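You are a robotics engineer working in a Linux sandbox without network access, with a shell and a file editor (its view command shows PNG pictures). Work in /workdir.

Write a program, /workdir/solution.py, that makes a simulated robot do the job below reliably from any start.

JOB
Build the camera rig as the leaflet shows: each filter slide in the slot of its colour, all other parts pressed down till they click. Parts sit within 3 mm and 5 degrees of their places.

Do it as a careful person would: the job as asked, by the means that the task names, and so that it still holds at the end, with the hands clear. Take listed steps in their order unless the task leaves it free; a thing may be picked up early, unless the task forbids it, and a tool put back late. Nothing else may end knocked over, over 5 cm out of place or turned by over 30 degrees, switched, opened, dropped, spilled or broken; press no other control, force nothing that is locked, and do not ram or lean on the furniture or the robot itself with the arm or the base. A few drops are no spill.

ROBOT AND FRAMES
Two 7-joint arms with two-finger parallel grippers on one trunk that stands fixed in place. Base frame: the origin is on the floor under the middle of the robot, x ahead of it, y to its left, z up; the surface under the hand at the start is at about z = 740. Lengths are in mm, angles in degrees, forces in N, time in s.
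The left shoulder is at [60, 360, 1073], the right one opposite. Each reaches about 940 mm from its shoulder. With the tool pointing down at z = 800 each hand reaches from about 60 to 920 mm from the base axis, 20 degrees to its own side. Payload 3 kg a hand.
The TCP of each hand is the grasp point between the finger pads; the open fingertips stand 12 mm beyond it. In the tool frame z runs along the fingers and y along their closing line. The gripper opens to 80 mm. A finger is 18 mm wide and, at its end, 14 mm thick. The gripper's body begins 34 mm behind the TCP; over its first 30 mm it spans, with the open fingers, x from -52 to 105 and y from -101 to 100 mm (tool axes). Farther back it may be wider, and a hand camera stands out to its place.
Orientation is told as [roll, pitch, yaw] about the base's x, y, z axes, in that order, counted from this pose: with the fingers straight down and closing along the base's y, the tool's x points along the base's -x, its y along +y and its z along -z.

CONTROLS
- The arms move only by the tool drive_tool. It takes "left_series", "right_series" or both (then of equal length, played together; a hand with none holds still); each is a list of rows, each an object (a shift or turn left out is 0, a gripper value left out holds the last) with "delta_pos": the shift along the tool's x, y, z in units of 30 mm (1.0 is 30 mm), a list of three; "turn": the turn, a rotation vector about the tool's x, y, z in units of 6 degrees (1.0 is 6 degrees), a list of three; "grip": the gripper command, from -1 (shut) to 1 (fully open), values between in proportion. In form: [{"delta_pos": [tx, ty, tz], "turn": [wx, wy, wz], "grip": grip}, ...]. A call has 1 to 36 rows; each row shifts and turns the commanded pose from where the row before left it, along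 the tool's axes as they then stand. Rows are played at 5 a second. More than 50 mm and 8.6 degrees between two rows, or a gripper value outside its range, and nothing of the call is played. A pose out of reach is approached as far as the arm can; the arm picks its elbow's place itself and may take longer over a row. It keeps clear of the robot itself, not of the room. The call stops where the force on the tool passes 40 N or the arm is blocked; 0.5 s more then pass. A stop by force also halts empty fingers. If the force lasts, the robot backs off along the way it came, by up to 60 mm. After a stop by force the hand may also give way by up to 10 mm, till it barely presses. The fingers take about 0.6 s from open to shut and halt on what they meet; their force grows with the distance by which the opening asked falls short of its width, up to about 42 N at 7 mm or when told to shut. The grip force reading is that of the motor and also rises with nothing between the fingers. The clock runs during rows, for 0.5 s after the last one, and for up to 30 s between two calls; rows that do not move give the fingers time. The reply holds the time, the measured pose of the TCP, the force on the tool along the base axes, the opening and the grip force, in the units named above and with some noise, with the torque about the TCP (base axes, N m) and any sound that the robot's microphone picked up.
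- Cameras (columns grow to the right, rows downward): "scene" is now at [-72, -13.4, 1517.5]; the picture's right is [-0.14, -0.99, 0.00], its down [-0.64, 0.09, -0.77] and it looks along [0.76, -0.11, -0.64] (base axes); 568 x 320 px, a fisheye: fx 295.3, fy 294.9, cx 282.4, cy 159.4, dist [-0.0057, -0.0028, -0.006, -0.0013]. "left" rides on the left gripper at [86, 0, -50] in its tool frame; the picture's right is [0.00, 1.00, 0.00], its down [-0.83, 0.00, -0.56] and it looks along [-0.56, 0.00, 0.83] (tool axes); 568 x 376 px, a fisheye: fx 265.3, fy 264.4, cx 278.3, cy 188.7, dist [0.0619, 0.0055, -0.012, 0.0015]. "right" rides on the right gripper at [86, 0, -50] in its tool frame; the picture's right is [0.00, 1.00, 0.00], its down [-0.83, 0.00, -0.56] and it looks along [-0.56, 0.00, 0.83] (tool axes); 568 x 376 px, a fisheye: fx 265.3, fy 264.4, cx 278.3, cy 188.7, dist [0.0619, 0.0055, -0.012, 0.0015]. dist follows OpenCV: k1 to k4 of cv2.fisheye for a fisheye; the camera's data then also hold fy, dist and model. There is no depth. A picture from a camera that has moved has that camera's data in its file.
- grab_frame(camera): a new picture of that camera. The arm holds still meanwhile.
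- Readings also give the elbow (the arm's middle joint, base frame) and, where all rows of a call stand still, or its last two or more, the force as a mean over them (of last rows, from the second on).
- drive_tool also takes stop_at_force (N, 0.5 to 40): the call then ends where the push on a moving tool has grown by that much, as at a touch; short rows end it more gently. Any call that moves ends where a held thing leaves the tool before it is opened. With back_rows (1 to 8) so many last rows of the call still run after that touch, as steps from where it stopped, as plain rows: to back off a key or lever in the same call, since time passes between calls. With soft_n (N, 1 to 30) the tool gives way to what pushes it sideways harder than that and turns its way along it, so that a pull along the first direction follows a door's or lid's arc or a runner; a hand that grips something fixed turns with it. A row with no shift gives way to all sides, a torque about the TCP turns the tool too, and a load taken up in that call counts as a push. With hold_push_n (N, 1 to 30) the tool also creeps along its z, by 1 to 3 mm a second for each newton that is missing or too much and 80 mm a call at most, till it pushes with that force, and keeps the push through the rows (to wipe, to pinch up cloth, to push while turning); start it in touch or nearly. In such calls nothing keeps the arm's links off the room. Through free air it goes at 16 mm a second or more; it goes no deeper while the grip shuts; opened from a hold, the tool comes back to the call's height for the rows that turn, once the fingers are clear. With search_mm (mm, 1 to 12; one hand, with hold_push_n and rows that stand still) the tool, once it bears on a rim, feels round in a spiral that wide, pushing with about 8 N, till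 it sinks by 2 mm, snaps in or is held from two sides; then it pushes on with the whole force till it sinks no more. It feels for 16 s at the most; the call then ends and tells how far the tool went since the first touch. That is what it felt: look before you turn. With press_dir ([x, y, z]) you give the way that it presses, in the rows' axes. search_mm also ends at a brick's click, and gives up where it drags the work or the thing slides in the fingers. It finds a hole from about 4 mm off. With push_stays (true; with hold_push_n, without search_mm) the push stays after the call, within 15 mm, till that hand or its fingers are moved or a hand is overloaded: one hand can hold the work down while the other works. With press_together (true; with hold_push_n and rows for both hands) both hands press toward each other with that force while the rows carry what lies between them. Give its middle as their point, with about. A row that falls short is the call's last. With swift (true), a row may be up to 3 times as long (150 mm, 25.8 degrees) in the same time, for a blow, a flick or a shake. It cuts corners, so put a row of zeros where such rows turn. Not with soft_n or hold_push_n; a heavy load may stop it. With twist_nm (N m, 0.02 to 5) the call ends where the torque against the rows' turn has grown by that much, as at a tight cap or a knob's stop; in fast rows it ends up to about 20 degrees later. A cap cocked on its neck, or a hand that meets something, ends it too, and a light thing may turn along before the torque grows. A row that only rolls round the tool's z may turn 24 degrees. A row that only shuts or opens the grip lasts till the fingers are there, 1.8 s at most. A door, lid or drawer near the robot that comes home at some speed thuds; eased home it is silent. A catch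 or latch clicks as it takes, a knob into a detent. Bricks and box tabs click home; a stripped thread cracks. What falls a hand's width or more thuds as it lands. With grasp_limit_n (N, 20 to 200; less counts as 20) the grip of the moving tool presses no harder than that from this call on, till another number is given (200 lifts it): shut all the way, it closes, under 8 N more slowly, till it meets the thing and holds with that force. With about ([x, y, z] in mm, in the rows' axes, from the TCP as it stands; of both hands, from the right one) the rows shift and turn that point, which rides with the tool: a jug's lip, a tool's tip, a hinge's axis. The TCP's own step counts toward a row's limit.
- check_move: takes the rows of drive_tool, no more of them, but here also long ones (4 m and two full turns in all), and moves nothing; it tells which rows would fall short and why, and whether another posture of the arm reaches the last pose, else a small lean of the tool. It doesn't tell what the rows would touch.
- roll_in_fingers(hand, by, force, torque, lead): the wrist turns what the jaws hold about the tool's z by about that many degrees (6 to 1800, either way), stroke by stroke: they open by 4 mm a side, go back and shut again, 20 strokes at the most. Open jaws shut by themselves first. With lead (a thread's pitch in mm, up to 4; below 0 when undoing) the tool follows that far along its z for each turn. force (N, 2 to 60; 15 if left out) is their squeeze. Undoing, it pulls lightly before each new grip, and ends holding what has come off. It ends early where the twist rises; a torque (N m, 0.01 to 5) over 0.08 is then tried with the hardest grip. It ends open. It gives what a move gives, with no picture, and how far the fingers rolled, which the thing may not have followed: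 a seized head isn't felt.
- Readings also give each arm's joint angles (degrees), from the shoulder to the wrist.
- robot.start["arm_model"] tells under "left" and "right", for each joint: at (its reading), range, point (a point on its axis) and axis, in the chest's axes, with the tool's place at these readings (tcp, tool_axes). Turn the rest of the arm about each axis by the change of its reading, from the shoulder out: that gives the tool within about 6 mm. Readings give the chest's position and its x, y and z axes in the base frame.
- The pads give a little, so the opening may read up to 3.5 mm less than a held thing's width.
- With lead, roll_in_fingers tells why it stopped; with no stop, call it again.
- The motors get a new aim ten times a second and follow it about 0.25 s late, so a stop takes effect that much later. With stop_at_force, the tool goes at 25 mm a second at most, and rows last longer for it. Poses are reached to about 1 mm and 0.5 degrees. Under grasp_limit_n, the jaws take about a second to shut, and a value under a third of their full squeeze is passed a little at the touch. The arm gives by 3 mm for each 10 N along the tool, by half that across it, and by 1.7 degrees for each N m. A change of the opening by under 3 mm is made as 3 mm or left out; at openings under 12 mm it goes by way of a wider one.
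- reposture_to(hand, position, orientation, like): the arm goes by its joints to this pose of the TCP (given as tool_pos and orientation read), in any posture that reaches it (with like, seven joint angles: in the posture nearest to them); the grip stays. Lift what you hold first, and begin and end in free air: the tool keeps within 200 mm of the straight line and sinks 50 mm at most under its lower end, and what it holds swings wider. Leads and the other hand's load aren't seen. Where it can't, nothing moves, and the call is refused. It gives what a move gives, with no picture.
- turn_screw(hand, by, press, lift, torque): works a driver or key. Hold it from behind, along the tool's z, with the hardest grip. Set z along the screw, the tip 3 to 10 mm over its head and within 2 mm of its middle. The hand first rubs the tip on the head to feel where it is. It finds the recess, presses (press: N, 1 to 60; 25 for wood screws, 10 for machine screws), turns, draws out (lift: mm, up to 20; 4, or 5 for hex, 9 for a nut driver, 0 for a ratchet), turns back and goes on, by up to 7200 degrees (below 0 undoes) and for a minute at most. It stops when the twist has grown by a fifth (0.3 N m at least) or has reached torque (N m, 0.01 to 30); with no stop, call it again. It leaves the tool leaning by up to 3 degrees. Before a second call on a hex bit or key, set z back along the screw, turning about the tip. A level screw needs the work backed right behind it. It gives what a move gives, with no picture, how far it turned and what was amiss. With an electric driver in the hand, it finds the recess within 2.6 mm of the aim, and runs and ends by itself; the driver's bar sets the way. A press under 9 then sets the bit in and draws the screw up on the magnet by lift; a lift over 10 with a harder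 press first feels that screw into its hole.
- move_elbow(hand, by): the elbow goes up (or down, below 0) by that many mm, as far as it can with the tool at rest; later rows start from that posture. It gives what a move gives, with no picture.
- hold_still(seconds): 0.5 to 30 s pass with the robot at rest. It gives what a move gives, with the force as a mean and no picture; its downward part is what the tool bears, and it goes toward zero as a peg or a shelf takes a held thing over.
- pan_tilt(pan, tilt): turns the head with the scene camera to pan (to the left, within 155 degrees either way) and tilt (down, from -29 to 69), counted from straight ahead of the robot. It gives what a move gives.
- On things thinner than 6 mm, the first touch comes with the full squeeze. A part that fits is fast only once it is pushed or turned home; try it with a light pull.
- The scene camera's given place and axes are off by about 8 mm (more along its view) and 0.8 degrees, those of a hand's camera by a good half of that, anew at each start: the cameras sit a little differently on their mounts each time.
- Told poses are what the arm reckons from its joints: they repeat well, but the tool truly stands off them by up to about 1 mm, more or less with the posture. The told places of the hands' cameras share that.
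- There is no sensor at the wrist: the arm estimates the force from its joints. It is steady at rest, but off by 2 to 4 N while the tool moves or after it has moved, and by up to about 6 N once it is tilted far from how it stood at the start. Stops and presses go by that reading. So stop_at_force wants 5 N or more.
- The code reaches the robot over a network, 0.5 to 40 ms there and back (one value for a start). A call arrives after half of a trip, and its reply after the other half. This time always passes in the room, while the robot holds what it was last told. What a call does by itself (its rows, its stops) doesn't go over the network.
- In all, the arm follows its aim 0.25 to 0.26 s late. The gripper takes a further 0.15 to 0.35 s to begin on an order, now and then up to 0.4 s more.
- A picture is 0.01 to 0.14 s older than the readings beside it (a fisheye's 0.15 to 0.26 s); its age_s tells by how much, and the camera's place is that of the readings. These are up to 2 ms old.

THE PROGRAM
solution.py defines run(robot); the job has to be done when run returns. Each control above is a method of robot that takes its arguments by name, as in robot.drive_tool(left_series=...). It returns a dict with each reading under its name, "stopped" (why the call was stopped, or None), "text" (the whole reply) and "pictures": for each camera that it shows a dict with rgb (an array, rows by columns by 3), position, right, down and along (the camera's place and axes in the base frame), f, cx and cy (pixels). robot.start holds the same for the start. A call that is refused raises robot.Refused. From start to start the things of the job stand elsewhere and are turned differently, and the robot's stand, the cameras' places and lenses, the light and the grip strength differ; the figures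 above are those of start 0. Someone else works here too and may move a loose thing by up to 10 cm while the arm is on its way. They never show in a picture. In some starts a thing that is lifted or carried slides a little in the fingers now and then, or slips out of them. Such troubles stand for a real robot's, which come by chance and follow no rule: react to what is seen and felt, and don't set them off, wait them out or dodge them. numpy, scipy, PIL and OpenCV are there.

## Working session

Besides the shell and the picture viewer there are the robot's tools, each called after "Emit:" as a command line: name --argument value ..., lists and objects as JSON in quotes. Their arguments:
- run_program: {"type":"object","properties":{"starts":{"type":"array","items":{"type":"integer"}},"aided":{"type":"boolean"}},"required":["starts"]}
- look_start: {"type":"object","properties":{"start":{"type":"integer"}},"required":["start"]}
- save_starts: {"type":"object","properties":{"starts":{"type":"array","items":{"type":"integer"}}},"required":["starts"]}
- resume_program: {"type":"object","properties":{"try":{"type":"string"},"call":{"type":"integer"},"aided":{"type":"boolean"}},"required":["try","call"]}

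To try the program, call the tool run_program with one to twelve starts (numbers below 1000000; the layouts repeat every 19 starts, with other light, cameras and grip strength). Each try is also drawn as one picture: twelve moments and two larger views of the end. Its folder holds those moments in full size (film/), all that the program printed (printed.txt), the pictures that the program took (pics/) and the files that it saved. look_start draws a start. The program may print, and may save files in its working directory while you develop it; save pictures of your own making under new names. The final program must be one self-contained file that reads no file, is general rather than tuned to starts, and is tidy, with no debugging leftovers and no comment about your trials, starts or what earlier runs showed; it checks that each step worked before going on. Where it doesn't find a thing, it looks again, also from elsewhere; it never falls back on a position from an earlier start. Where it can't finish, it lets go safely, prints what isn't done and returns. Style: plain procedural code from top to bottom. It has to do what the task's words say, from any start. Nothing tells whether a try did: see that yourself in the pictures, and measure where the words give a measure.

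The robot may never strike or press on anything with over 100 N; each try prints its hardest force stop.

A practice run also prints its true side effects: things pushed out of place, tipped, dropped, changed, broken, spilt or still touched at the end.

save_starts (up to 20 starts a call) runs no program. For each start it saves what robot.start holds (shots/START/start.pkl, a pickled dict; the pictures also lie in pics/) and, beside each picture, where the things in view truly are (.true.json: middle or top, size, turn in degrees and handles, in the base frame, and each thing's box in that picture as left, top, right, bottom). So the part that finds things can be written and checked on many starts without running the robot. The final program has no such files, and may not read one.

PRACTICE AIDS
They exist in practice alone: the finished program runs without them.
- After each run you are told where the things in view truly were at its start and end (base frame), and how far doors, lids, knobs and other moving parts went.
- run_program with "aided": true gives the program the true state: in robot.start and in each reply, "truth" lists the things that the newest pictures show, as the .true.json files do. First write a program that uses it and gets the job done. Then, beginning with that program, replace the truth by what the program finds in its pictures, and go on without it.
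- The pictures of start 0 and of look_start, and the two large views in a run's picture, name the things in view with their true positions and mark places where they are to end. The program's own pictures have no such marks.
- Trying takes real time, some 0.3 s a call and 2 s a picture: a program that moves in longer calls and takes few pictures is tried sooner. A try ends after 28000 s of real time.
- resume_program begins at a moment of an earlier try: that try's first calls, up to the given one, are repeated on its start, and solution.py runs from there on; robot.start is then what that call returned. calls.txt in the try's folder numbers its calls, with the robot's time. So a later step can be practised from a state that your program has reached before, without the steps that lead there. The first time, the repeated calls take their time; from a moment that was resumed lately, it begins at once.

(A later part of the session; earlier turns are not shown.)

```bash
cd /workdir && cat src/e_vision.py src/f_finding.py
```

```text
# ---------------------------------------------------------------- pictures

def project(view, points):
    """Pixels of points in a fisheye view."""
    local = (points - view.frame[:3, 3]) @ view.frame[:3, :3]
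    side = np.hypot(local[..., 0], local[..., 1]) + 1e-9
    angle = np.arctan2(side, local[..., 2])
    bent = angle * np.polyval(view.bend, np.minimum(angle, 1.3) ** 2)
    return local[..., :2] * (bent / side)[..., None] * view.focal + view.centre


def rays_of(view, pixels):
    flat = (pixels - view.centre) / view.focal
    angle = bent = np.linalg.norm(flat, axis=-1, keepdims=True) + 1e-9
    for _ in range(5):
        angle = bent / np.polyval(view.bend, angle ** 2)
    return np.concatenate([flat / bent * np.sin(angle), np.cos(angle)], -1) @ view.frame[:3, :3].T


def sample(image, pixels):
    """Values of an image at a two-dimensional array of pixels; zero outside it."""
    return cv2.remap(image, pixels.astype(np.float32), None, cv2.INTER_LINEAR)


def looks_of(colours):
    """How dark, orange, blue and green colours are; all about zero for the bare table."""
    level = colours.mean(-1, keepdims=True)
    hues = colours @ np.array([[0.71, -0.71, -0.41], [0, 0, 0.82], [-0.71, 0.71, -0.41]]) / (level + 0.15)
    return np.concatenate([np.clip((0.78 - level) / 0.42, 0, 1), np.clip((hues - 0.1) / 0.25, 0, 1.4)],
                          -1).astype(np.float32)


def lighting(rgb, valid):
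    """The colour that the lit table has across a picture: a smooth fit to its bright pixels."""
    down, right = np.indices(valid.shape) / 250 - np.reshape(valid.shape, (2, 1, 1)) / 500
    terms = np.dstack([np.ones(valid.shape), down, right, down ** 2, down * right, right ** 2])
    pixels, basis = rgb[valid][::11], terms[valid][::11]
    level = np.log(pixels.min(1) + 1)
    weights = np.r_[np.percentile(level, 82), np.zeros(5)]
    for _ in range(3):
        lit = np.abs(level - basis @ weights - 0.02) < 0.15
        weights = np.linalg.solve(basis[lit].T @ basis[lit] + np.diag([1e-3] + [40] * 5), basis[lit].T @ level[lit])
    return (np.exp(terms @ weights)[..., None] * np.median(pixels[lit] / np.exp(basis[lit] @ weights)[:, None], 0))


def robot_mask(view, hand, shape):
    """Pixels that show the grippers or the other arm."""
    rays = rays_of(view, np.indices((shape[1] // 4, shape[0] // 4)).T.reshape(-1, 2) * 4 + 1.5)
    eye = view.frame[:3, 3]
    grippers = [(gripper_of(round(width_of(one)), False), tool_of(one)) for one in HANDS]
    hidden = np.isfinite(render(grippers, eye, rays)[0])
    centres = balls_of(OTHER[hand], joints_of(OTHER[hand]))[:ARM_BALLS] - eye
    ahead = np.maximum(rays @ centres.T, 0)
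    hidden |= ((centres ** 2).sum(1) - ahead ** 2 < RADII[:ARM_BALLS] ** 2).any(1)
    hidden = cv2.dilate(hidden.reshape(shape[0] // 4, -1).astype(np.uint8), np.ones((3, 3)))
    return cv2.resize(hidden, shape[::-1], interpolation=cv2.INTER_NEAREST) > 0


def view_of(picture, hand):
    """A picture with its camera's pose, scaled so that the lit table is about 1 in each colour."""
    rgb = np.asarray(picture["rgb"], np.float32)
    axes = np.array([picture["right"], picture["down"], picture["along"]]).T
    view = Record(hand=hand, told=pose(carry(tool_of(hand), LENS), Rotation.from_matrix(axes).as_matrix()),
                  focal=np.array([picture["f"], picture["fy"]]), centre=np.array([picture["cx"], picture["cy"]]),
                  bend=np.r_[picture["dist"][::-1], 1])
    remount(view)
    rows, columns = np.indices(rgb.shape[:2])
    valid = np.hypot(columns - view.centre[0], rows - view.centre[1]) < 1.08 * view.focal[0]
    valid[:2] = valid[-2:] = valid[:, :2] = valid[:, -2:] = False
    valid &= ~robot_mask(view, hand, rgb.shape[:2])
    view.valid = valid.astype(np.float32)
    view.smooth = cv2.GaussianBlur(np.float32(rgb / np.maximum(lighting(rgb, valid), 20)), (0, 0), 0.7)
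    view.looks = looks_of(view.smooth) * view.valid[..., None]
    return view


def remount(view):
    """Corrects a view's pose by how its camera sits on the hand."""
    offset = WORLD.mounts[view.hand]
    view.frame = view.told @ pose(offset[:3], turn(offset[3:]))


def look(hand):
    return view_of(WORLD.robot.grab_frame(camera=hand)["pictures"][hand], hand)


def render(scene, origin, rays):
    """Depth and colour along rays into a list of (model, pose); the table's colour where none is met."""
    depth, colour = np.full(len(rays), np.inf), np.ones((len(rays), 3))
    for model, frame in scene:
        hit, paint = cast(model, frame, origin, rays)
        nearer = hit < depth
        depth[nearer], colour[nearer] = hit[nearer], paint[nearer]
    return depth, colour


def visible_edges(model, frame, view, scene):
    """Points on the edges that the view should show, with the colour step across each."""
    eye, rotation = view.frame[:3, 3], frame[:3, :3]
    sight = unit(model.core - carry(inverse(frame), eye))
    facing = (model.sides * sight[:, None]).sum(2) < 0
    shown = facing & ~model.buried
    kept = np.flatnonzero(shown.any(1))
    first = shown[kept].argmax(1)
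    near, far = model.sides[kept, first], model.sides[kept, 1 - first]
    crease, outline = shown[kept].all(1), ~facing[kept].all(1)
    across = unit(np.cross(model.along[kept], sight[kept]))
    across *= np.sign((across * (far - near * (far * near).sum(1, keepdims=True))).sum(1, keepdims=True))
    points = carry(frame, model.core[kept] + model.radius[kept] * np.where(outline[:, None], across, unit(near + far)))
    across, owner = across @ rotation.T, model.owner[kept]
    distance = np.linalg.norm(points - eye, axis=1)
    rays = unit(points + 0.001 * distance[:, None] * across - eye)
    depth, beyond = cast(model, frame, eye, rays, owner)
    other_depth, other_colour = render(scene, eye, rays)
    beyond = np.where((other_depth <= depth)[:, None], other_colour, beyond)
    own = model.colours[model.first[owner]]
    inside = shade(own, near @ rotation[2])
    beyond = np.where(crease[:, None], shade(own, far @ rotation[2]), beyond)
    contrast = np.linalg.norm(beyond - inside, axis=1) / np.linalg.norm(beyond + inside, axis=1)
    pixels = project(view, points)
    tangent = project(view, points + model.along[kept] @ rotation.T) - pixels
    normal = unit(tangent[:, ::-1] * [1, -1])
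    normal *= np.sign((normal * (project(view, points + across) - pixels)).sum(1, keepdims=True))
    good = (np.minimum(depth, other_depth) > distance - 1.0) & (contrast > 0.11) & (points[:, 2] > WORLD.table - 3)
    if good.any():
        good &= sample(view.valid, pixels[None])[0] > 0.99
    weight = np.minimum(contrast / 0.45, 1) * np.minimum(np.linalg.norm(tangent, axis=1) / 1.2, 1)
    return Record(points=points[good], pixels=pixels[good], normal=normal[good],
                  step=unit(beyond - inside)[good], weight=weight[good], contrast=contrast[good])


def edge_peaks(view, edges, reach):
    """Along each edge's normal, how strongly and exactly where the picture steps as expected."""
    steps = np.arange(-reach - 2, reach + 3)
    profile = sample(view.smooth, edges.pixels[:, None] + steps[:, None] * edges.normal[:, None])
    level = np.linalg.norm(profile[:, 1:-1], axis=2)[:, 1:-1] + 0.25
    slope = ((profile[:, 2:] - profile[:, :-2]) * edges.step[:, None]).sum(2)
    before, here, after = slope[:, :-2], slope[:, 1:-1], slope[:, 2:]
    strength = np.clip(here / level / (0.45 * edges.contrast[:, None]) - 0.2, 0, 1) * (here >= before) * (here > after)
    return strength, steps[2:-2] + np.clip(0.5 * (after - before) / np.maximum(2 * here - before - after, 1e-6), -0.5, 0.5)


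def edge_motion(view, edges, pivot):
    """Pixels that each edge moves along its normal for each mm and degree about the pivot."""
    shift = np.stack([((project(view, edges.points + 0.1 * axis) - edges.pixels) * edges.normal).sum(1) / 0.1
                      for axis in (X, Y, Z)], 1)
    return np.hstack([shift, np.radians(np.cross(edges.points - pivot, shift))])


def nearest_peak(strength, place, shift, width):
    """For each edge, the offset to its best peak near the shift and how well that one fits."""
    offset = place - shift[:, None]
    quality = strength / (1 + (offset / width) ** 2) ** 2
    best = quality.argmax(1)
    rows = np.arange(len(best))
    return offset[rows, best], quality[rows, best]


def edge_terms(model, frame, view, scene, pivot, reach):
    """For the edges in a view: peaks, motion with the thing, motion with the camera, and weights."""
    edges = visible_edges(model, frame, view, scene)
    if not len(edges.points):
        return [np.zeros((0, n)) for n in (2 * reach + 1, 2 * reach + 1, 6, 6)] + [np.zeros(0)]
    with_camera = -edge_motion(view, edges, view.frame[:3, 3]) @ np.kron(np.eye(2), view.frame[:3, :3])
    return [*edge_peaks(view, edges, reach), edge_motion(view, edges, pivot), with_camera, edges.weight]


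def leeway(shift, twist, axes=np.eye(3)):
    """Columns of the errors to be expected in a pose, along and about these axes."""
    return np.kron(np.eye(2), axes) * np.r_[shift, twist]


def best_step(strength, place, motion, weight, errors):
    """Among random steps within the leeway, the one that brings most edges near to peaks."""
    reach = strength.shape[1] // 2
    field = (strength[:, None] / (1 + ((np.arange(-reach, reach + 1)[:, None] - place[:, None]) / 2) ** 2)).max(2)
    field = np.pad(field * weight[:, None], ((0, 0), (1, 1)))
    best = np.zeros((1, 6))
    for scale in (1, 0.4, 0.15):
        trials = np.vstack([best, best[RANDOM.integers(len(best), size=600)] + scale * RANDOM.normal(size=(600, 6))])
        shifts = np.clip(np.rint(trials @ errors.T @ motion.T).astype(int) + reach + 1, 0, 2 * reach + 2)
        score = field[np.arange(len(field)), shifts].sum(1) - 0.3 * (trials ** 2).sum(1)
        best = trials[np.argsort(-score)[:6]]
    return errors @ best[0]


def fit(thing, frame, views, errors, pivot=None):
    """The pose near a given one that puts a thing's edges on those in the views, and the share found."""
    scene, prior, total = others(thing), np.linalg.inv(errors @ errors.T), np.zeros(6)
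    pivot = carry(frame, thing.model.middle) if pivot is None else pivot
    for reach, widths in ((18, (2.5, 2)), (6, (2, 1.5, 1.2)), (4, (1, 1))):
        terms = [edge_terms(thing.model, frame, view, scene, pivot + total[:3], reach) for view in views]
        strength, place, motion, _, weight = map(np.concatenate, zip(*terms))
        if weight.sum() < 12:
            return frame, 0.0
        step = best_step(strength, place, motion, weight, errors) if reach > 10 else np.zeros(6)
        for width in np.repeat(widths, 3):
            offset, quality = nearest_peak(strength, place, motion @ step, width)
            pull = motion.T * quality * weight * 0.5
            step += np.linalg.solve(pull @ motion + prior, pull @ offset - prior @ (total + step))
        frame, total = nudge(frame, step, pivot + total[:3]), total + step
    return frame, quality @ weight / weight.sum()


def calibrate(things, views, errors, stages):
    """Finds how the cameras sit on the hands together with the poses of things, each within its errors."""
    prior = block_diag(*[np.linalg.inv(one @ one.T) for one in errors])
    total = np.zeros(len(prior))
    for reach, width in stages:
        normal, pulls = prior.copy(), -prior @ total
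        for (index, thing), view in itertools.product(enumerate(things, 2), views):
            strength, place, motion, with_camera, weight = edge_terms(
                thing.model, thing.frame, view, others(thing), middle_of(thing), reach)
            shift = np.zeros(len(weight))
            if reach > 10 and weight.sum() > 30:
                shift = motion @ best_step(strength, place, motion, weight, leeway([6, 6, 6], [0.5, 0.5, 1]))
            offset, quality = nearest_peak(strength, place, shift, width)
            columns = np.r_[np.arange(6) + 6 * HANDS.index(view.hand), np.arange(6) + 6 * index]
            motion = np.c_[with_camera, motion]
            pull = motion.T * quality * weight * 0.2
            normal[np.ix_(columns, columns)] += pull @ motion
            pulls[columns] += pull @ (offset + shift)
        steps = np.linalg.solve(normal, pulls).reshape(-1, 6)
        total += steps.ravel()
        for hand, step in zip(HANDS, steps):
            WORLD.mounts[hand] = WORLD.mounts[hand] + step
        for thing, step in zip(things, steps[2:]):
            thing.frame = nudge(thing.frame, step, middle_of(thing))
        for view in views:
            remount(view)


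# ---------------------------------------------------------------- finding things

def level_grid(middle, cell, count):
    """A level square of points, count cells to each side of the middle."""
    return middle + np.insert(np.indices((2 * count + 1,) * 2).transpose(1, 2, 0) - count, 2, 0, 2) * cell


def seen_at(view, points, cell, scene):
    """A view's looks at a grid of points, and how far neither the robot nor the scene hides each."""
    eye, pixels = view.frame[:3, 3], project(view, points)
    blur = 0.35 * cell * view.focal[0] / np.linalg.norm(points.mean((0, 1)) - eye)
    hidden = np.isfinite(render(scene, eye, unit(points - eye).reshape(-1, 3))[0]).reshape(points.shape[:2])
    known = (sample(view.valid, pixels) > 0.99) & (cv2.dilate(hidden.astype(np.uint8), np.ones((3, 3))) == 0)
    return sample(cv2.GaussianBlur(view.looks, (0, 0), blur), pixels) * known[..., None], known


def likeness(thing, frames, views, cells=30, shifts=0):
    """How like the views (0 to 1) a thing looks at each pose and each level shift; and those shifts."""
    model, cell, half = thing.model, thing.model.size / cells, int(1.4 * cells)
    points = level_grid(np.mean([carry(frame, model.middle) for frame in frames], 0), cell, half + shifts)
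    inner = points[shifts:len(points) - shifts, shifts:len(points) - shifts]
    match, total, margin = 0, 1e-6, np.ones((cells // 4 * 2 + 1,) * 2)
    for view in views:
        seen, known = seen_at(view, points, cell, others(thing))
        seen, rays = seen * thing.telling, unit(inner - view.frame[:3, 3]).reshape(-1, 3)
        depth, colour = map(np.array, zip(*[cast(model, frame, view.frame[:3, 3], rays) for frame in frames]))
        inside = np.isfinite(depth).astype(np.float32)
        wanted = looks_of(colour) * thing.telling * inside[..., None]
        around = np.array([cv2.dilate(one.reshape(inner.shape[:2]), margin).ravel() for one in inside])
        layers = np.dstack([seen, 0.9 * known + 0.1, (seen ** 2).sum(2)]).astype(np.float32)
        windows = sliding_window_view(layers, inner.shape[:2], (0, 1)).reshape(-1, 6, len(rays))
        match += 2 * wanted.transpose(0, 2, 1).reshape(len(frames), -1) @ windows[:, :4].reshape(len(windows), -1).T
        total += (wanted ** 2).sum(2) @ windows[:, 4].T + around @ windows[:, 5].T
    return match / total, level_grid(0, cell, shifts).reshape(-1, 3)


def views_on(point, size, views, count):
    """The views that show the surroundings of a point best."""
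    def worth(view):
        sight = point - view.frame[:3, 3]
        shown = sample(view.valid, project(view, level_grid(point, size / 3, 3))).mean()
        return shown ** 2 * -unit(sight)[2] / np.linalg.norm(sight)

    ranked = sorted(views, key=worth, reverse=True)
    return [view for view in ranked[:count] if worth(view) > 0.2 * worth(ranked[0])]


def table_map(views):
    """A grid of points over the table, the mean looks of each, and whether any view shows it."""
    points = level_grid(np.array([700, 0, WORLD.table + 8]), 8.0, 95)
    marks, counts = 0, 0
    for view in views:
        seen, known = seen_at(view, points, 8.0, others())
        known &= unit(points - view.frame[:3, 3])[..., 2] < -0.5
        marks, counts = marks + np.linalg.norm(seen, axis=2) * known, counts + known
    return points, marks / np.maximum(counts, 1), counts > 0


def outline_table(views):
    """Notes the table's outline: the hull of the largest bright patch."""
    points, marks, shown = table_map(views)
    labels = cv2.connectedComponents(cv2.erode(np.uint8(shown & (marks < 0.03) & (points[..., 0] < 1010)), np.ones((3, 3))))[1]
    WORLD.outline = ConvexHull(points[labels == np.bincount(labels[labels > 0]).argmax()][:, :2]).equations


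def inland(points):
    """How far points lie within the table's outline."""
    return -(points[..., :2] @ WORLD.outline[:, :2].T + WORLD.outline[:, 2]).max(-1)


def blots(views):
    """Places on the table that look dark or coloured and belong to no known thing."""
    points, marks, _ = table_map(views)
    marks *= inland(points) > 0
    peaks = cv2.GaussianBlur(marks, (0, 0), 2.2) - cv2.GaussianBlur(marks, (0, 0), 10)
    found = []
    while peaks.max() > 0.12 and len(found) < 24:
        found.append(points.reshape(-1, 3)[peaks.argmax()])
        peaks[np.linalg.norm(points - found[-1], axis=2) < 60] = 0
    return found


def guesses_at(thing, views, place, count, step):
    """Likeness and pose for each way of resting near a place, by the views that show it best."""
    shown = views_on(place, thing.model.size, views, count)
    frames = [pose([*place[:2], WORLD.table], turn(Z * yaw)) @ rest
              for rest in thing.rests for yaw in range(0, 360, step)]
    if not shown:
        return [(0, frames[0])]
    scores, shifts = likeness(thing, frames, shown, 12, 12)
    return [(score.max(), pose(shifts[score.argmax()]) @ frame) for score, frame in zip(scores, frames)]


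def find(thing, views, places):
    """Looks for a thing resting near any of these places and, if it is there, notes its pose."""
    if len(places) > 3:
        places = sorted(places, key=lambda place: -max(score for score, _ in guesses_at(thing, views, place, 2, 40)))
    guesses = sorted((guess for place in places[:3] for guess in guesses_at(thing, views, place, 3, 12)),
                     key=lambda guess: -guess[0])
    tried, results, cell = [], [], thing.model.size / 12
    for score, frame in guesses:
        if len(tried) == 8 or score < max(guesses[0][0] - 0.14, 0.35):
            break
        if not any(same_pose(thing, frame, earlier, 3 * cell, 26) for earlier in tried):
            tried.append(frame)
            shown = views_on(carry(frame, thing.model.middle), thing.model.size, views, 4)
            frame, support = fit(thing, frame, shown, leeway([0.6 * cell, 0.6 * cell, 3], [1.5, 1.5, 5]))
            results.append((likeness(thing, [frame], shown)[0].item() + support, frame))
    score, frame = max(results, key=lambda result: result[0], default=(0, None))
    if score > thing.sure:
        thing.frame = frame
    return score > thing.sure


def same_pose(thing, one, two, distance, angle):
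    """Whether two poses of a thing are this near to each other, or its twin's is."""
    return any(np.all(np.array(apart(one, two @ pose(rotation=turn(Z * half)), thing.model.middle)) < (distance, angle))
               for half in ((0, 180) if thing.twin else (0,)))


def aimed(point, distance, bearing, dip):
    """The tool's pose whose camera looks at a point, clear of the fingers, along a bearing and down by dip."""
    tilt = turn(Z * bearing) @ turn(Y * (dip - 68))
    sight = turn(Z * bearing) @ turn(Y * dip) @ X
    return pose(point - distance * sight, tilt @ DOWNWARD) @ pose(-LENS)


def look_from(hand, tools, other_arm=None):
    """A view from the first of these poses that is easy to reach, or None."""
    things = obstacles(WORLD.held[hand])
    other_arm = arm_of(OTHER[hand]) if other_arm is None else other_arm
    for tool in tools:
        way = hand_room(tool, 80, things) > 30 and stance(hand, [tool], things, other_arm)
        if way and way.cost < 5 and arm_room(balls_of(hand, way.joints[0]), RADII, things, other_arm) > 15:
            if width_of(hand) < 70:
                set_grip(hand, 80)
            travel(hand, way.joints[0])
            drive(hand, tool, pause=2)
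            return look(hand)
    return None


def look_around(hand, point, distance, bearings):
    """Views of a point from about these bearings, counted from the shoulder's."""
    offset = point - SHOULDERS[hand]
    ahead = np.degrees(np.arctan2(offset[1], offset[0]))
    views = [look_from(hand, [aimed(point, distance + farther, ahead + bearing * share, dip)
                              for farther in (0, 60, 140) for share in (1, 0.7, 0.4) for dip in (58, 70, 46)])
             for bearing in bearings]
    return [view for view in views if view]


def sweep(height):
    """Views of the whole table from above, by each hand over its own half."""
    views = []
    for hand, side in zip(HANDS, (1, -1)):
        park(OTHER[hand])
        for x, y, bearing, dip in ((520, 400, 0, 80), (820, 330, 0, 72), (800, 40, -30, 70), (500, 100, -80, 76)):
            point = np.array([x, y * side, WORLD.table])
            views.append(look_from(hand, [aimed(point, height, bearing * side, dip - less) for less in (0, 8, 16)]))
    return [view for view in views if view]


def find_holder(views):
    """Fits the holder under the slides that stand in it."""
    holder = WORLD.holder
    frames = [part.frame @ pose([x, 0, -4.5]) for part in WORLD.parts for x in (-24, 24)
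              if part.slide and part.frame is not None and abs(part.frame[2, 3] - WORLD.table - 4.5) < 8
              and part.frame[2, 2] > 0.95]
    fits = [fit(holder, frame, views_on(frame[:3, 3], 60, views, 4), leeway([2, 2, 1], [1, 1, 2])) for frame in frames]
    holder.frame = max(fits, key=lambda result: result[1], default=(holder.frame,))[0]


def find_missing(views):
    """Looks in these views for each part whose place is not known, the slides and the large ones first."""
    for part in sorted(WORLD.parts, key=lambda part: (not part.slide, -part.model.size)):
        if part.frame is None and not part.built:
            if not part.slide and WORLD.holder.frame is None:
                find_holder(views)
            find(part, views, blots(views))


def survey():
    """Finds the table, the stand and the leaflet, learns how the cameras sit, then finds the parts."""
    stand, leaflet, views = WORLD.stand, WORLD.leaflet, []
    for height in (450, 400, 520):
        views += sweep(height)
        outline_table(views)
        if all([thing.frame is not None or find(thing, views, blots(views)) for thing in (stand, leaflet)]):
            break
    if stand.frame is None:
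        raise Setback("the stand is not to be seen")
    leaflet.model = model_of(easel_solids(), 8)
    for hand in HANDS[::-1]:
        park(OTHER[hand])
        views += look_around(hand, middle_of(stand), 300, (-80, 0, 80))
    calibrate([stand], views, [leeway([5] * 3, [0.6] * 3)] * 2 + [leeway([20] * 3, [3] * 3)],
              [(18, 2), (14, 2), (6, 2), (5, 1.5), (4, 1), (4, 1)])
    WORLD.table = stand.frame[2, 3]
    find_missing(views)
```

```bash
cd /workdir && cat src/g_planning.py src/h_actions.py src/i_run.py
```

```text
# ---------------------------------------------------------------- planning

APPROACH = 90


def grasps_of(part):
    """All ways to hold a part: the tool's pose in the part's frame, and the openings that clear the part."""
    if part.grasps is None:
        part.grasps = []
        for site, flip in itertools.product(part.sites, (1, -1)):
            lever = np.linalg.norm(np.cross(part.heart - site.point, site.axis))
            for angle in range(-min(site.fan, 165), site.fan + 1, 15):
                along, across = turn(site.axis * angle) @ site.toward, site.axis * flip
                tool = pose(site.point, np.c_[np.cross(across, along), across, along])
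                skin = carry(inverse(tool), part.model.skin)
                openings = [opening for opening in (min(round(site.width) + 22, 80), round(site.width) + 11)
                            if gap(gripper_of(opening), skin).min() > 2.5]
                shut = gap(gripper_of(round(site.width) + 4), skin + np.array([[3, 0, -2], [-3, 0, -2]])[:, None])
                if openings and shut.min() > 0.5:
                    part.grasps.append(Record(tool=tool, width=site.width, openings=openings, firm=site.firm,
                                              cost=(lever / 40) ** 2))
    return part.grasps


def hold_at(hand, frame, grasp, things, lift):
    """How well a hand can hold a part at a pose, come and go along its fingers, and lift it; or None."""
    tool = frame @ grasp.tool
    if tool[2, 2] > -0.45:
        return None
    room, opening = max((min(hand_room(tool, opening, things), 9), opening) for opening in grasp.openings)
    way = room > 2.2 and stance(hand, [backed(tool, APPROACH), tool, raised(tool, lift)], things)
    if not way:
        return None
    cost = way.cost + grasp.cost + 4 * (1 + tool[2, 2]) + 3 / (room - 1) + 0.5 * (opening < grasp.width + 15)
    return Record(hand=hand, frame=frame, grasp=grasp, opening=opening, joints=way.joints, cost=cost)


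def picks_of(part):
    """The holds in which a resting part can be taken; a grasp too deep for the table is made shallower."""
    things, found = obstacles(part), []
    for grasp in grasps_of(part):
        tool = part.frame @ grasp.tool
        lowest = carry(tool, gripper_of(grasp.openings[-1]).corners)[:, 2].min() - WORLD.table
        back = np.clip((1.3 - lowest) / max(-tool[2, 2], 0.1), 0, 10.5)
        if back > 0:
            grasp = Record(**{**vars(grasp), "tool": backed(grasp.tool, back), "cost": grasp.cost + back / 6})
        found += [hold_at(hand, part.frame, grasp, things, 60) for hand in HANDS]
    return sorted(filter(None, found), key=lambda hold: hold.cost)


def seats_of(part):
    """The poses in which a part is built in."""
    return [WORLD.stand.frame @ part.seat @ pose(rotation=turn(Z * half)) for half in (0, 180)[:1 + part.twin]]


def lift_of(part):
    """How high over its seat a part is clear of the whole rig."""
    return WORLD.stand.model.corners[:, 2].max() - part.seat[2, 3] + 30


def between_hands(one, two):
    """Least distance between two grippers that hold one part."""
    return min(gap(gripper_of(a.opening), carry(inverse(a.grasp.tool) @ b.grasp.tool, gripper_of(b.opening).skin)).min()
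               for a, b in ((one, two), (two, one)))


def free_spots(part, radius):
    """Points of the table before the robot, the emptiest and most central first."""
    spots = level_grid(np.array([560, 0, WORLD.table]), 40.0, 8).reshape(-1, 3)
    room = np.minimum(cKDTree(obstacles(part).data[:, :2]).query(spots[:, :2])[0], inland(spots) - 40)
    cost = np.maximum(radius - room, 0) / 25 + ((spots - [520, 0, WORLD.table]) ** 2).sum(1) / 220 ** 2
    return [(spots[i], room[i]) for i in np.argsort(cost)]


def meeting_of(part, give, take, things):
    """A pose in the air, low over a free spot, at which a part passes well from one hold to the other; or None."""
    inward = [unit([0.25, -np.sign(SHOULDERS[hold.hand][1]) * 0.7, -0.67]) for hold in (give, take)]
    facing = Rotation.align_vectors(np.vstack([inward, X * 0.01]), [give.grasp.tool[:3, 2], take.grasp.tool[:3, 2],
                                                                    X * 0.01])[0].as_matrix()
    spots, found = free_spots(part, 90)[:12], []
    for trial in range(60):
        spot, height = spots[RANDOM.integers(len(spots))][0], RANDOM.uniform(110, 200 + 2 * trial)
        rotation = turn(RANDOM.normal(size=3) * [12, 30, 15] * min(trial / 10, 1.5)) @ facing
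        frame = pose(spot + Z * height, rotation) @ pose(-part.model.middle)
        ways, other_arm = [], None
        for hold in (give, take):
            tool = frame @ hold.grasp.tool
            way = hand_room(tool, 80, things) > 30 and stance(hold.hand, [tool, backed(tool, APPROACH)], things, other_arm)
            if way:
                ways.append(way)
                other_arm = arm_of(hold.hand, way.joints)
            else:
                break
        if len(ways) == 2 and things.query(carry(frame, part.model.corners))[0].min() > 40:
            found.append(Record(frame=frame, give=ways[0].joints[0], take=ways[1].joints[1],
                                cost=ways[0].cost + ways[1].cost + height / 150))
        if len(found) == 8:
            break
    return min(found, key=lambda meeting: meeting.cost, default=None)


def route(part, picks):
    """The best way from one of these holds to the part's seat, directly or by way of the other hand; or None."""
    things, seats, lift = obstacles(part), seats_of(part), lift_of(part)
    pairs = [(pick, hold_at(pick.hand, seat, pick.grasp, things, lift)) for pick in picks for seat in seats
             if pick.grasp.firm]
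    for hand in {OTHER[pick.hand] for pick in picks}:
        settings = [hold_at(hand, seats[0], grasp, things, lift) for grasp in grasps_of(part) if grasp.firm]
        pairs += [(pick, setting) for pick in picks for setting in settings if pick.hand != hand]
    ranked = sorted(((pick.cost + setting.cost + 5 * (pick.hand != setting.hand), pick, setting)
                     for pick, setting in pairs if setting), key=lambda entry: entry[0])
    best, meetings = None, 0
    for cost, pick, setting in ranked:
        if best and (cost > best.cost - 0.3 or meetings > 8):
            break
        meeting = None
        if pick.hand != setting.hand:
            room = between_hands(pick, setting)
            cost += 12 / max(room, 1)
            if room < 5 or (best and cost > best.cost):
                continue
            meeting, meetings = meeting_of(part, pick, setting, things), meetings + 1
            cost += max(meeting.cost - 3, 0) if meeting else np.inf
        if cost < (best.cost if best else np.inf):
            best = Record(pick=pick, setting=setting, meeting=meeting, cost=cost)
    return best


# ---------------------------------------------------------------- handling

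def holder_of(part):
    return next((hand for hand in HANDS if WORLD.held[hand] is part), None)


def place(thing, frame):
    """Notes a thing's pose and, if it is held, how it sits in the fingers."""
    thing.frame = frame
    if holder_of(thing):
        thing.grasp.tool = inverse(frame) @ tool_of(holder_of(thing))


def locate(thing):
    """Looks closely at a resting thing and settles its pose; if it has gone, searches the table."""
    for _ in range(3):
        if thing.frame is None:
            find_missing(sweep(RANDOM.uniform(400, 480)))
        if thing.frame is not None:
            point = middle_of(thing)
            hand = "left" if point[1] > 0 else "right"
            park(OTHER[hand])
            views = look_around(hand, point, 230, (-45, 45))
            thing.frame = None
            if find(thing, views, [point]) or find(thing, views, blots(views)):
                if np.linalg.norm(middle_of(thing) - point) < 60:
                    return
    raise Setback(f"the {thing.name} is not to be seen")


def track(thing, views, errors, pivot=None):
    """Refines a thing's pose, allowing for some multiples of the errors; tells whether it was still there."""
    fits = [(fit(thing, thing.frame, views, errors * wide, pivot), wide) for wide in (1, 3)]
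    (frame, support), _ = max(fits, key=lambda entry: entry[0][1] - 0.03 * entry[1])
    if support > 0.28:
        place(thing, frame)
    return support > 0.28


def check_grip(hand):
    """Raises if the part has left the fingers."""
    part = WORLD.held[hand]
    if width_of(hand) < 0.5:
        WORLD.held[hand], part.frame = None, None
        raise Setback(f"the {part.name} has left the fingers")


def measure(hand, views):
    """Finds how the part sits in the fingers."""
    check_grip(hand)
    part, tool = WORLD.held[hand], tool_of(hand)
    if not any(track(part, views, leeway([1.5 * wide, 0.8, 1.5 * wide], [0.6, 2 * wide, 0.6], tool[:3, :3]), tool[:3, 3])
               for wide in (1, 3)):
        raise Setback(f"the {part.name} cannot be made out in the fingers")


def close_in(part, hold, errors):
    """Comes along the fingers to a grasp, steering by pictures, and shuts the fingers on the part."""
    hand, grasp = hold.hand, hold.grasp
    for distance in (APPROACH, 40):
        drive(hand, backed(part.frame @ grasp.tool, distance), pause=2)
        if not track(part, [look(hand)], errors):
            drive(hand, backed(tool_of(hand), APPROACH - distance))
            raise Setback(f"the {part.name} is not where it was")
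    stopped = drive(hand, part.frame @ grasp.tool, pace=5, stop_at_force=10)
    if not stopped:
        set_grip(hand, 0)
    if stopped or not max(grasp.width - 5, 0.5) < width_of(hand) < grasp.width + 3:
        grasp.cost += 1.5
        let_go(hand, hold.opening)
        raise Setback(f"the {hand} hand missed the {part.name}")
    part.grasp = Record(**{**vars(grasp), "tool": inverse(part.frame) @ tool_of(hand), "openings": [hold.opening]})
    WORLD.held[hand], WORLD.held[OTHER[hand]] = part, None


def let_go(hand, opening):
    """Opens the fingers and draws them back."""
    WORLD.held[hand] = None
    set_grip(hand, opening)
    drive(hand, backed(tool_of(hand), 25), pace=8)
    drive(hand, backed(tool_of(hand), APPROACH - 25), pause=2)


def pick_up(part, hold):
    hand = hold.hand
    park(OTHER[hand])
    set_grip(hand, hold.opening)
    travel(hand, hold.joints[0])
    close_in(part, hold, leeway([2, 2, 0.7], [0.3, 0.3, 1.5]))
    drive(hand, raised(tool_of(hand), 25), pace=6)
    drive(hand, raised(tool_of(hand), 45), pace=12, pause=2)
    measure(hand, [look(hand)])


def hand_over(part, plan):
    """Passes a part to the other hand."""
    giver, taker, opening = plan.pick.hand, plan.setting.hand, part.grasp.openings[0]
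    park(taker)
    travel(giver, plan.meeting.give)
    drive(giver, plan.meeting.frame @ part.grasp.tool, pause=2)
    measure(giver, [look(giver)])
    set_grip(taker, plan.setting.opening)
    travel(taker, plan.meeting.take)
    close_in(part, plan.setting, leeway([2, 2, 2], [1.5, 1.5, 1.5]))
    let_go(giver, opening)
    park(giver)
    measure(taker, [look(taker)])


def watch_from_side(part, setting):
    """Brings the free hand to where it sees the seat across the holding hand's line of sight."""
    hand, tool = OTHER[setting.hand], setting.frame @ part.grasp.tool
    point = carry(setting.frame, Z * (part.depth + 20))
    points = carry(raised(setting.frame, part.depth + 10), part.model.skin[::9])
    scene = others(part) + [(gripper_of(round(part.grasp.width), False), raised(tool, part.depth + 10))]

    def worth(candidate):
        eye = carry(candidate, LENS)
        shown = render(scene, eye, unit(points - eye))[0] > np.linalg.norm(points - eye, axis=1)
        return shown.mean() * (0.5 + min(abs(unit(point - eye) @ tool[:3, 1]), 0.6)) / np.linalg.norm(point - eye)

    tools = [aimed(point, distance, bearing, dip)
             for distance in (240, 300) for dip in (28, 42) for bearing in range(0, 360, 15)]
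    return look_from(hand, sorted(tools, key=worth, reverse=True), arm_of(setting.hand, setting.joints))


def compare(part, hands):
    """Measures the part and the rig in the same pictures; gives the seat that the part is nearest to."""
    views, stand, mounts = [look(hand) for hand in hands], WORLD.stand, dict(WORLD.mounts)
    if not track(stand, views, leeway([1, 1, 0.5], [0.1, 0.1, 0.4])):
        stand.frame = None
        raise Setback("the stand is not where it was")
    if holder_of(part):
        measure(holder_of(part), views)
    elif not track(part, views, leeway([1.5] * 3, [1] * 3)):
        raise Setback(f"the {part.name} is not on the rig")
    calibrate([stand, part], views, [leeway([0.7] * 3, [0.1] * 3)] * 2
              + [leeway([1, 1, 0.3], [0.1, 0.1, 0.4]), leeway([1.5] * 3, [1] * 3)], [(6, 2), (4, 1.3), (4, 1)])
    WORLD.mounts = mounts
    place(part, part.frame)
    return min(seats_of(part), key=lambda seat: apart(seat, part.frame)[1])


def press(hand):
    """Pushes straight down, ever harder, till a click is heard, and eases off again; tells whether it came."""
    start, pushed = tool_of(hand)[:3, 3], np.zeros(3)
    rest = force = shift(hand, pushed)
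    for _ in range(16):
        step = (force - rest) * [1, 1, 0] / 6 - 2 * Z
        force, pushed = shift(hand, step), pushed + step
        clicked = heard_click()
        if WORLD.state["stopped"]:
            return clicked
        if clicked or np.linalg.norm(force) > 33:
            break
    shift(hand, tool_of(hand)[:3, 3] - start - pushed)
    return clicked


def heard_click():
    return any(word in line for line in WORLD.state["text"].splitlines() if line.startswith("heard")
               for word in ("snap", "click"))


def insert(hand, part, home):
    """Lowers a part into its socket, feeling for it if need be; tells whether it went home."""
    drive(hand, raised(home, part.depth + 3), pause=1)
    drive(hand, raised(home, -3), pace=4 if part.slide else 1.5, stop_at_force=8)
    clicked = heard_click()
    print("   height", tool_of(hand)[2, 3] - home[2, 3])
    if tool_of(hand)[2, 3] > home[2, 3] + 3.2:
        call("drive_tool", **{hand + "_series": [{}] * 10}, hold_push_n=12, search_mm=4,
             press_dir=(-Z @ home[:3, :3]).tolist())
        clicked |= heard_click()
        print("   height", tool_of(hand)[2, 3] - home[2, 3])
    return tool_of(hand)[2, 3] < home[2, 3] + 5.5 and (part.slide or clicked or press(hand))


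def set_in(part, setting):
    """Takes a held part to the rig, sets it into its socket and checks it there."""
    hand = setting.hand
    park(OTHER[hand])
    travel(hand, setting.joints[2])
    seat = setting.frame
    drive(hand, raised(seat @ part.grasp.tool, lift_of(part)), pause=2)
    hands = HANDS if watch_from_side(part, setting) else [hand]
    for height in (lift_of(part), part.depth + 8):
        drive(hand, raised(seat @ part.grasp.tool, height), pace=8, pause=2)
        seat = compare(part, hands)
    if not insert(hand, part, seat @ part.grasp.tool):
        drive(hand, raised(tool_of(hand), lift_of(part)), pace=8, pause=2)
        raise Setback(f"the {part.name} did not go home")
    let_go(hand, part.grasp.openings[0])
    seat = compare(part, hands)
    print("off", part.name, np.array(apart(seat, part.frame)), inverse(WORLD.stand.frame) @ part.frame[:, 3])
    WORLD.stand.model = model_of(WORLD.stand.model.solids + placed(part.model.solids, part.seat), 4)
    part.built, part.frame = True, None


def advance(part):
    """Takes the next step that brings a part nearer to its seat."""
    hand = holder_of(part)
    if not hand:
        locate(part)
        picks = picks_of(part)
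        plan = route(part, picks)
        pick_up(part, plan.pick)
        return
    check_grip(hand)
    plan = route(part, [Record(hand=hand, grasp=part.grasp, opening=part.grasp.openings[0], cost=0)])
    if plan.meeting:
        hand_over(part, plan)
    else:
        set_in(part, plan.setting)


def build_in(part):
    for _ in range(8):
        try:
            advance(part)
        except Setback as setback:
            print(setback)
        if part.built:
            return True
    return False


def prepare(robot):
    WORLD.robot, WORLD.state, WORLD.table = robot, robot.start, 740.0
    WORLD.held, WORLD.mounts = dict.fromkeys(HANDS), {hand: np.zeros(6) for hand in HANDS}
    WORLD.stand, WORLD.leaflet, WORLD.holder, WORLD.parts = make_things()
    WORLD.things = [WORLD.stand, WORLD.leaflet, WORLD.holder, *WORLD.parts]


def run(robot):
    prepare(robot)
    survey()
    for part in WORLD.parts:
        if not build_in(part):
            break
    for hand in HANDS:
        park(hand)
```

```bash
cd /workdir && cat dev/common.py dev/hook.py dev/mk.sh dev/tplan.py dev/ed.py dev/load.py dev/exp3.py; ls runs runs/014_start1 runs/014_start1/film; ls shots
```

```text
NAMES={'stand':'camera table stand','camera':'box camera','battery':'block battery','matte box':'matte box','blue slide':'blue filter slide','orange slide':'orange filter slide','handle':'carrying handle','monitor':'field monitor','holder':'slotted holder','leaflet':'leaflet'}
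def overlay(v,things,s=2):
    im=(255*np.clip(v.smooth*0.85,0,1)**0.7*(0.6+0.4*v.valid[...,None])).astype(np.uint8)
    im=cv2.resize(im,None,fx=s,fy=s,interpolation=cv2.INTER_CUBIC)
    for t in things:
        if t.frame is None: continue
        e=visible_edges(t.model,t.frame,v,others(t))
        if not len(e.pixels): continue
        _,q=nearest_peak(*edge_peaks(v,e,4),np.zeros(len(e.pixels)),1)
        for p,g in zip(e.pixels,q): cv2.circle(im,tuple(np.round(((p+.5)*s-.5)*16).astype(int)),10,(0,255,0) if g>0.4 else (255,0,0),-1,cv2.LINE_AA,4)
    return im[::-1,::-1]
def sheet(ims,cols,fn):
    ims=list(ims)
    while len(ims)%cols: ims.append(ims[0]*0)
    cv2.imwrite(fn,np.vstack([np.hstack(ims[i:i+cols]) for i in range(0,len(ims),cols)])[:,:,::-1])
def true_frame(t,T):
    tr=T[NAMES[t.name]]; n=t.name
    R={'camera':turn(X*90),'battery':turn(Y*90),'matte box':turn(-Y*90) if tr['tilt']>45 else np.eye(3),'handle':turn(-Y*5)@turn(X*90),'monitor':turn(X*94)}.get(n,np.eye(3))
    if n=='leaflet': return pose([*tr['centre'][:2],740],turn(Z*tr['yaw']))
    return pose(tr['centre'],turn(Z*tr['yaw'])@R)@pose(-t.model.middle)


# ---- development hooks
import pickle, time, sys, traceback
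np.set_printoptions(precision=1,suppress=True,linewidth=200)
IMS=[]; TRUTH={}; NCALL=[0]; VIEWS=[]
def _note(r):
    for t in r.get('truth') or []: TRUTH[t['name']]=t
_call=call
def call(method,**a):
    NCALL[0]+=1
    r=_call(method,**a); s=WORLD.state
    opts={k:v for k,v in a.items() if not k.endswith('series') and k not in('position','orientation','like','hand','press_dir')}
    hand=a.get('hand') or ('left' if 'left_series' in a else 'right')
    rows=a.get(hand+'_series',[{}])
    snd=[l for l in s['text'].split('\n') if not l.startswith(('left_','right_','clock','chest','head','truth')) and 'joints allow' not in l]
    if opts or r or 'grip' in rows[0] or 'heard' in s['text'] or (len(rows)==3 and rows[1:]==[{},{}] and 'turn' not in rows[0]):
        print('   #%d t%.0f %s %s %s %s pos %s F %s w %.1f g %.0f | %s'%(NCALL[0],s['clock'],hand,method,opts,'grip' if 'grip' in rows[0] else '',np.array(s[hand+'_tool_pos']),np.array(s[hand+'_contact_force']),s[hand+'_grip_width'],s[hand+'_grasp_force'],' '.join(snd).split('; the commanded')[0][:260]))
    return r
def look(hand):
    NCALL[0]+=1
    r=WORLD.robot.grab_frame(camera=hand); _note(r)
    v=view_of(r['pictures'][hand],hand); v.n=NCALL[0]
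    return v
def _err(t,f=None):
    f=t.frame if f is None else f
    if f is None or NAMES[t.name] not in TRUTH: return ''
    tr=TRUTH[NAMES[t.name]]
    return 'err %s tilt %s'%(carry(f,t.model.middle if t.name!='stand' else np.array([0,0,24.5]))-tr['centre'],tr['tilt'])
_fit=fit; LAST=[]
def fit(*a,**k):
    LAST.append(_fit(*a,**k)); return LAST[-1]
def _snap(view,things,text):
    im=overlay(view,things,1).copy(); cv2.putText(im,'%d %s'%(view.n,text),(5,368),0,0.6,(255,255,0),2)
    IMS[:]=[i for i in IMS if i[0]!=view.n]+[(view.n,im)]
_track=track
def track(thing,views,errors,pivot=None):
    f0=thing.frame; LAST.clear(); r=_track(thing,views,errors,pivot); f=thing.frame
    print('   #%d track %s %s %s d %s %s %s'%(views[-1].n,''.join(v.hand[0] for v in views),thing.name,'/'.join('%.2f'%s for _,s in LAST),carry(f,thing.model.middle)-carry(f0,thing.model.middle),turn_of(f[:3,:3]@f0[:3,:3].T),_err(thing,f)))
    for v in views: _snap(v,[thing],thing.name)
    return r
_calibrate=calibrate
def calibrate(things,views,*a):
    m=dict(WORLD.mounts); _calibrate(things,views,*a)
    print('   calib',*[t.name+' '+_err(t) for t in things],*[WORLD.mounts[h]-m[h] for h in HANDS])
    if len(things)>1:
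        for v in views: _snap(v,things,'both')
_find=find
def find(thing,views,places):
    r=_find(thing,views,places); print('   #%d find %s %s %d places %s %s'%(NCALL[0],thing.name,r,len(places),middle_of(thing) if r else '',_err(thing) if r else '')); return r
_route=route
def route(part,picks):
    r=_route(part,picks)
    d=lambda h:'%s %s o%d c%.1f'%(h.hand,h.grasp.tool[:3,3].round(),h.opening,h.cost)
    print('   route',part.name,len(picks),*(['cost %.1f'%r.cost,d(r.pick),'->',d(r.setting),'tilt %.0f'%np.degrees(np.arccos(-r.setting.grasp.tool[2,2].clip(-1,1)))] if r else ['NONE'])); return r
_run=run
import builtins
_LOG=open('log.txt','w')
def print(*a,**k):
    builtins.print(*a,file=_LOG,flush=True)
    if not str(a[0]).startswith('   '): builtins.print(*a)
def run(robot):
    try: _run(robot)
    except BaseException: print(traceback.format_exc()[-900:])
    print('clock',WORLD.state['clock'],'calls',NCALL[0])
    for k in range(0,len(IMS),12): sheet([i for _,i in IMS[k:k+12]],3,'sheet%d.jpg'%(k//12))
cd /workdir; cat src/*.py dev/common.py dev/hook.py $@ > solution.py; python3 -m py_compile solution.py
exec(open('/workdir/dev/load.py').read()); exec(open('/workdir/dev/common.py').read())
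for s in map(int,sys.argv[1:]):
    T={}
    for c in ['scene','left','right']:
        for t in json.load(open(f'shots/{s}/pics/000_{c}.true.json'))['things']: T[t['name']]=t
    for f in glob.glob(f'runs/00[89]_start{s}/log.pkl'): T.update({t['name']:t for l in pickle.load(open(f,'rb')) for t in l[3]})
    prepare(Record(start=pickle.load(open(f'shots/{s}/start.pkl','rb'))))
    WORLD.outline=np.array([[-1,0,300],[1,0,-1000],[0,1,-520],[0,-1,-700.]])
    for t in WORLD.things: t.frame=true_frame(t,T) if NAMES[t.name] in T else None
    WORLD.leaflet.model=model_of(easel_solids(),8)
    print('==',s,'stand',WORLD.stand.frame[:2,3],T['camera table stand']['yaw'],'' if WORLD.leaflet.frame is not None else 'no leaflet')
    for p in WORLD.parts:
        if p.frame is None: print('  ',p.name,'unseen')
        else:
            t0=time.time(); P=picks_of(p); t1=time.time(); r=route(p,P); t2=time.time()
            d=lambda h:'%s %s tilt %2.0f o%d c%.1f'%(h.hand[0],h.grasp.tool[:3,3].round(),np.degrees(np.arccos(-(h.frame@h.grasp.tool)[2,2].clip(-1,1))),h.opening,h.cost)
            print('   %-12s %3d/%3d %.1f+%.1fs'%(p.name,len(P),len(grasps_of(p)),t1-t0,t2-t1),*(['cost %.1f'%r.cost,d(r.pick),'->',d(r.setting)]+(['gap %.0f m %.1f'%(between_hands(r.pick,r.setting),r.meeting.cost),carry(r.meeting.frame,p.model.middle).round()] if r.meeting else []) if r else ['NO ROUTE',middle_of(p)]))
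        WORLD.stand.model=model_of(WORLD.stand.model.solids+placed(p.model.solids,p.seat),4); p.frame=None
def sub(f,a,b,n=1):
    f='/workdir/src/'+f; s=open(f).read(); assert a in s,(f,a); open(f,'w').write(s.replace(a,b) if n==0 else s.replace(a,b,n))
def between(f,a,b,new):
    f='/workdir/src/'+f; s=open(f).read(); i=s.index(a); j=s.index(b,i+1) if b else len(s); open(f,'w').write(s[:i]+new+s[j:])
import sys,pickle,time,glob,json,os; sys.path.insert(0,'/workdir/dev')
_src=''.join(open(f).read() for f in sorted(glob.glob('/workdir/src/*.py')))
open('/tmp/joined.py','w').write(_src)
exec(compile(_src,'/tmp/joined.py','exec'))
np.set_printoptions(precision=2,suppress=True,linewidth=200)


def run(robot):
    prepare(robot); h='right'
    for i in range(14):
        t=tool_of(h)
        r=robot.drive_tool(right_series=[{'delta_pos':(-Z@t[:3,:3]*1.0/30).tolist()},{},{},{}]); WORLD.state=r
        print(i,r['right_tool_pos'],r['right_orientation'],r.get('right_mean force'),r['right_torque'],r['stopped'],[l for l in r['text'].split('\n') if 'heard' in l])
        if r['stopped']: break
    _note(robot.grab_frame(camera=h)); print(TRUTH['box camera'])
runs:
002_start1
003_start3
004_start3
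005_start3
006_start3
007_start3
008_start0
008_start1
009_start10
009_start11
009_start12
009_start13
009_start2
009_start3
009_start4
009_start5
009_start6
009_start7
009_start8
009_start9
010_start1
011_start1
012_start1
013_start1
014_start1
014_start2

runs/014_start1:
calls.txt
film
film.png
log.txt
pics
printed.txt
sheet0.jpg
sheet1.jpg
sheet2.jpg
sheet3.jpg
sheet4.jpg
sheet5.jpg
sheet6.jpg
solution.py

runs/014_start1/film:
00_0s.png
01_23s.png
02_62s.png
03_113s.png
04_145s.png
05_181s.png
06_252s.png
07_320s.png
08_397s.png
09_490s.png
10_674s.png
11_758s.png
0
1
10
11
12
13
14
15
16
17
18
2
3
4
5
6
7
8
9
```

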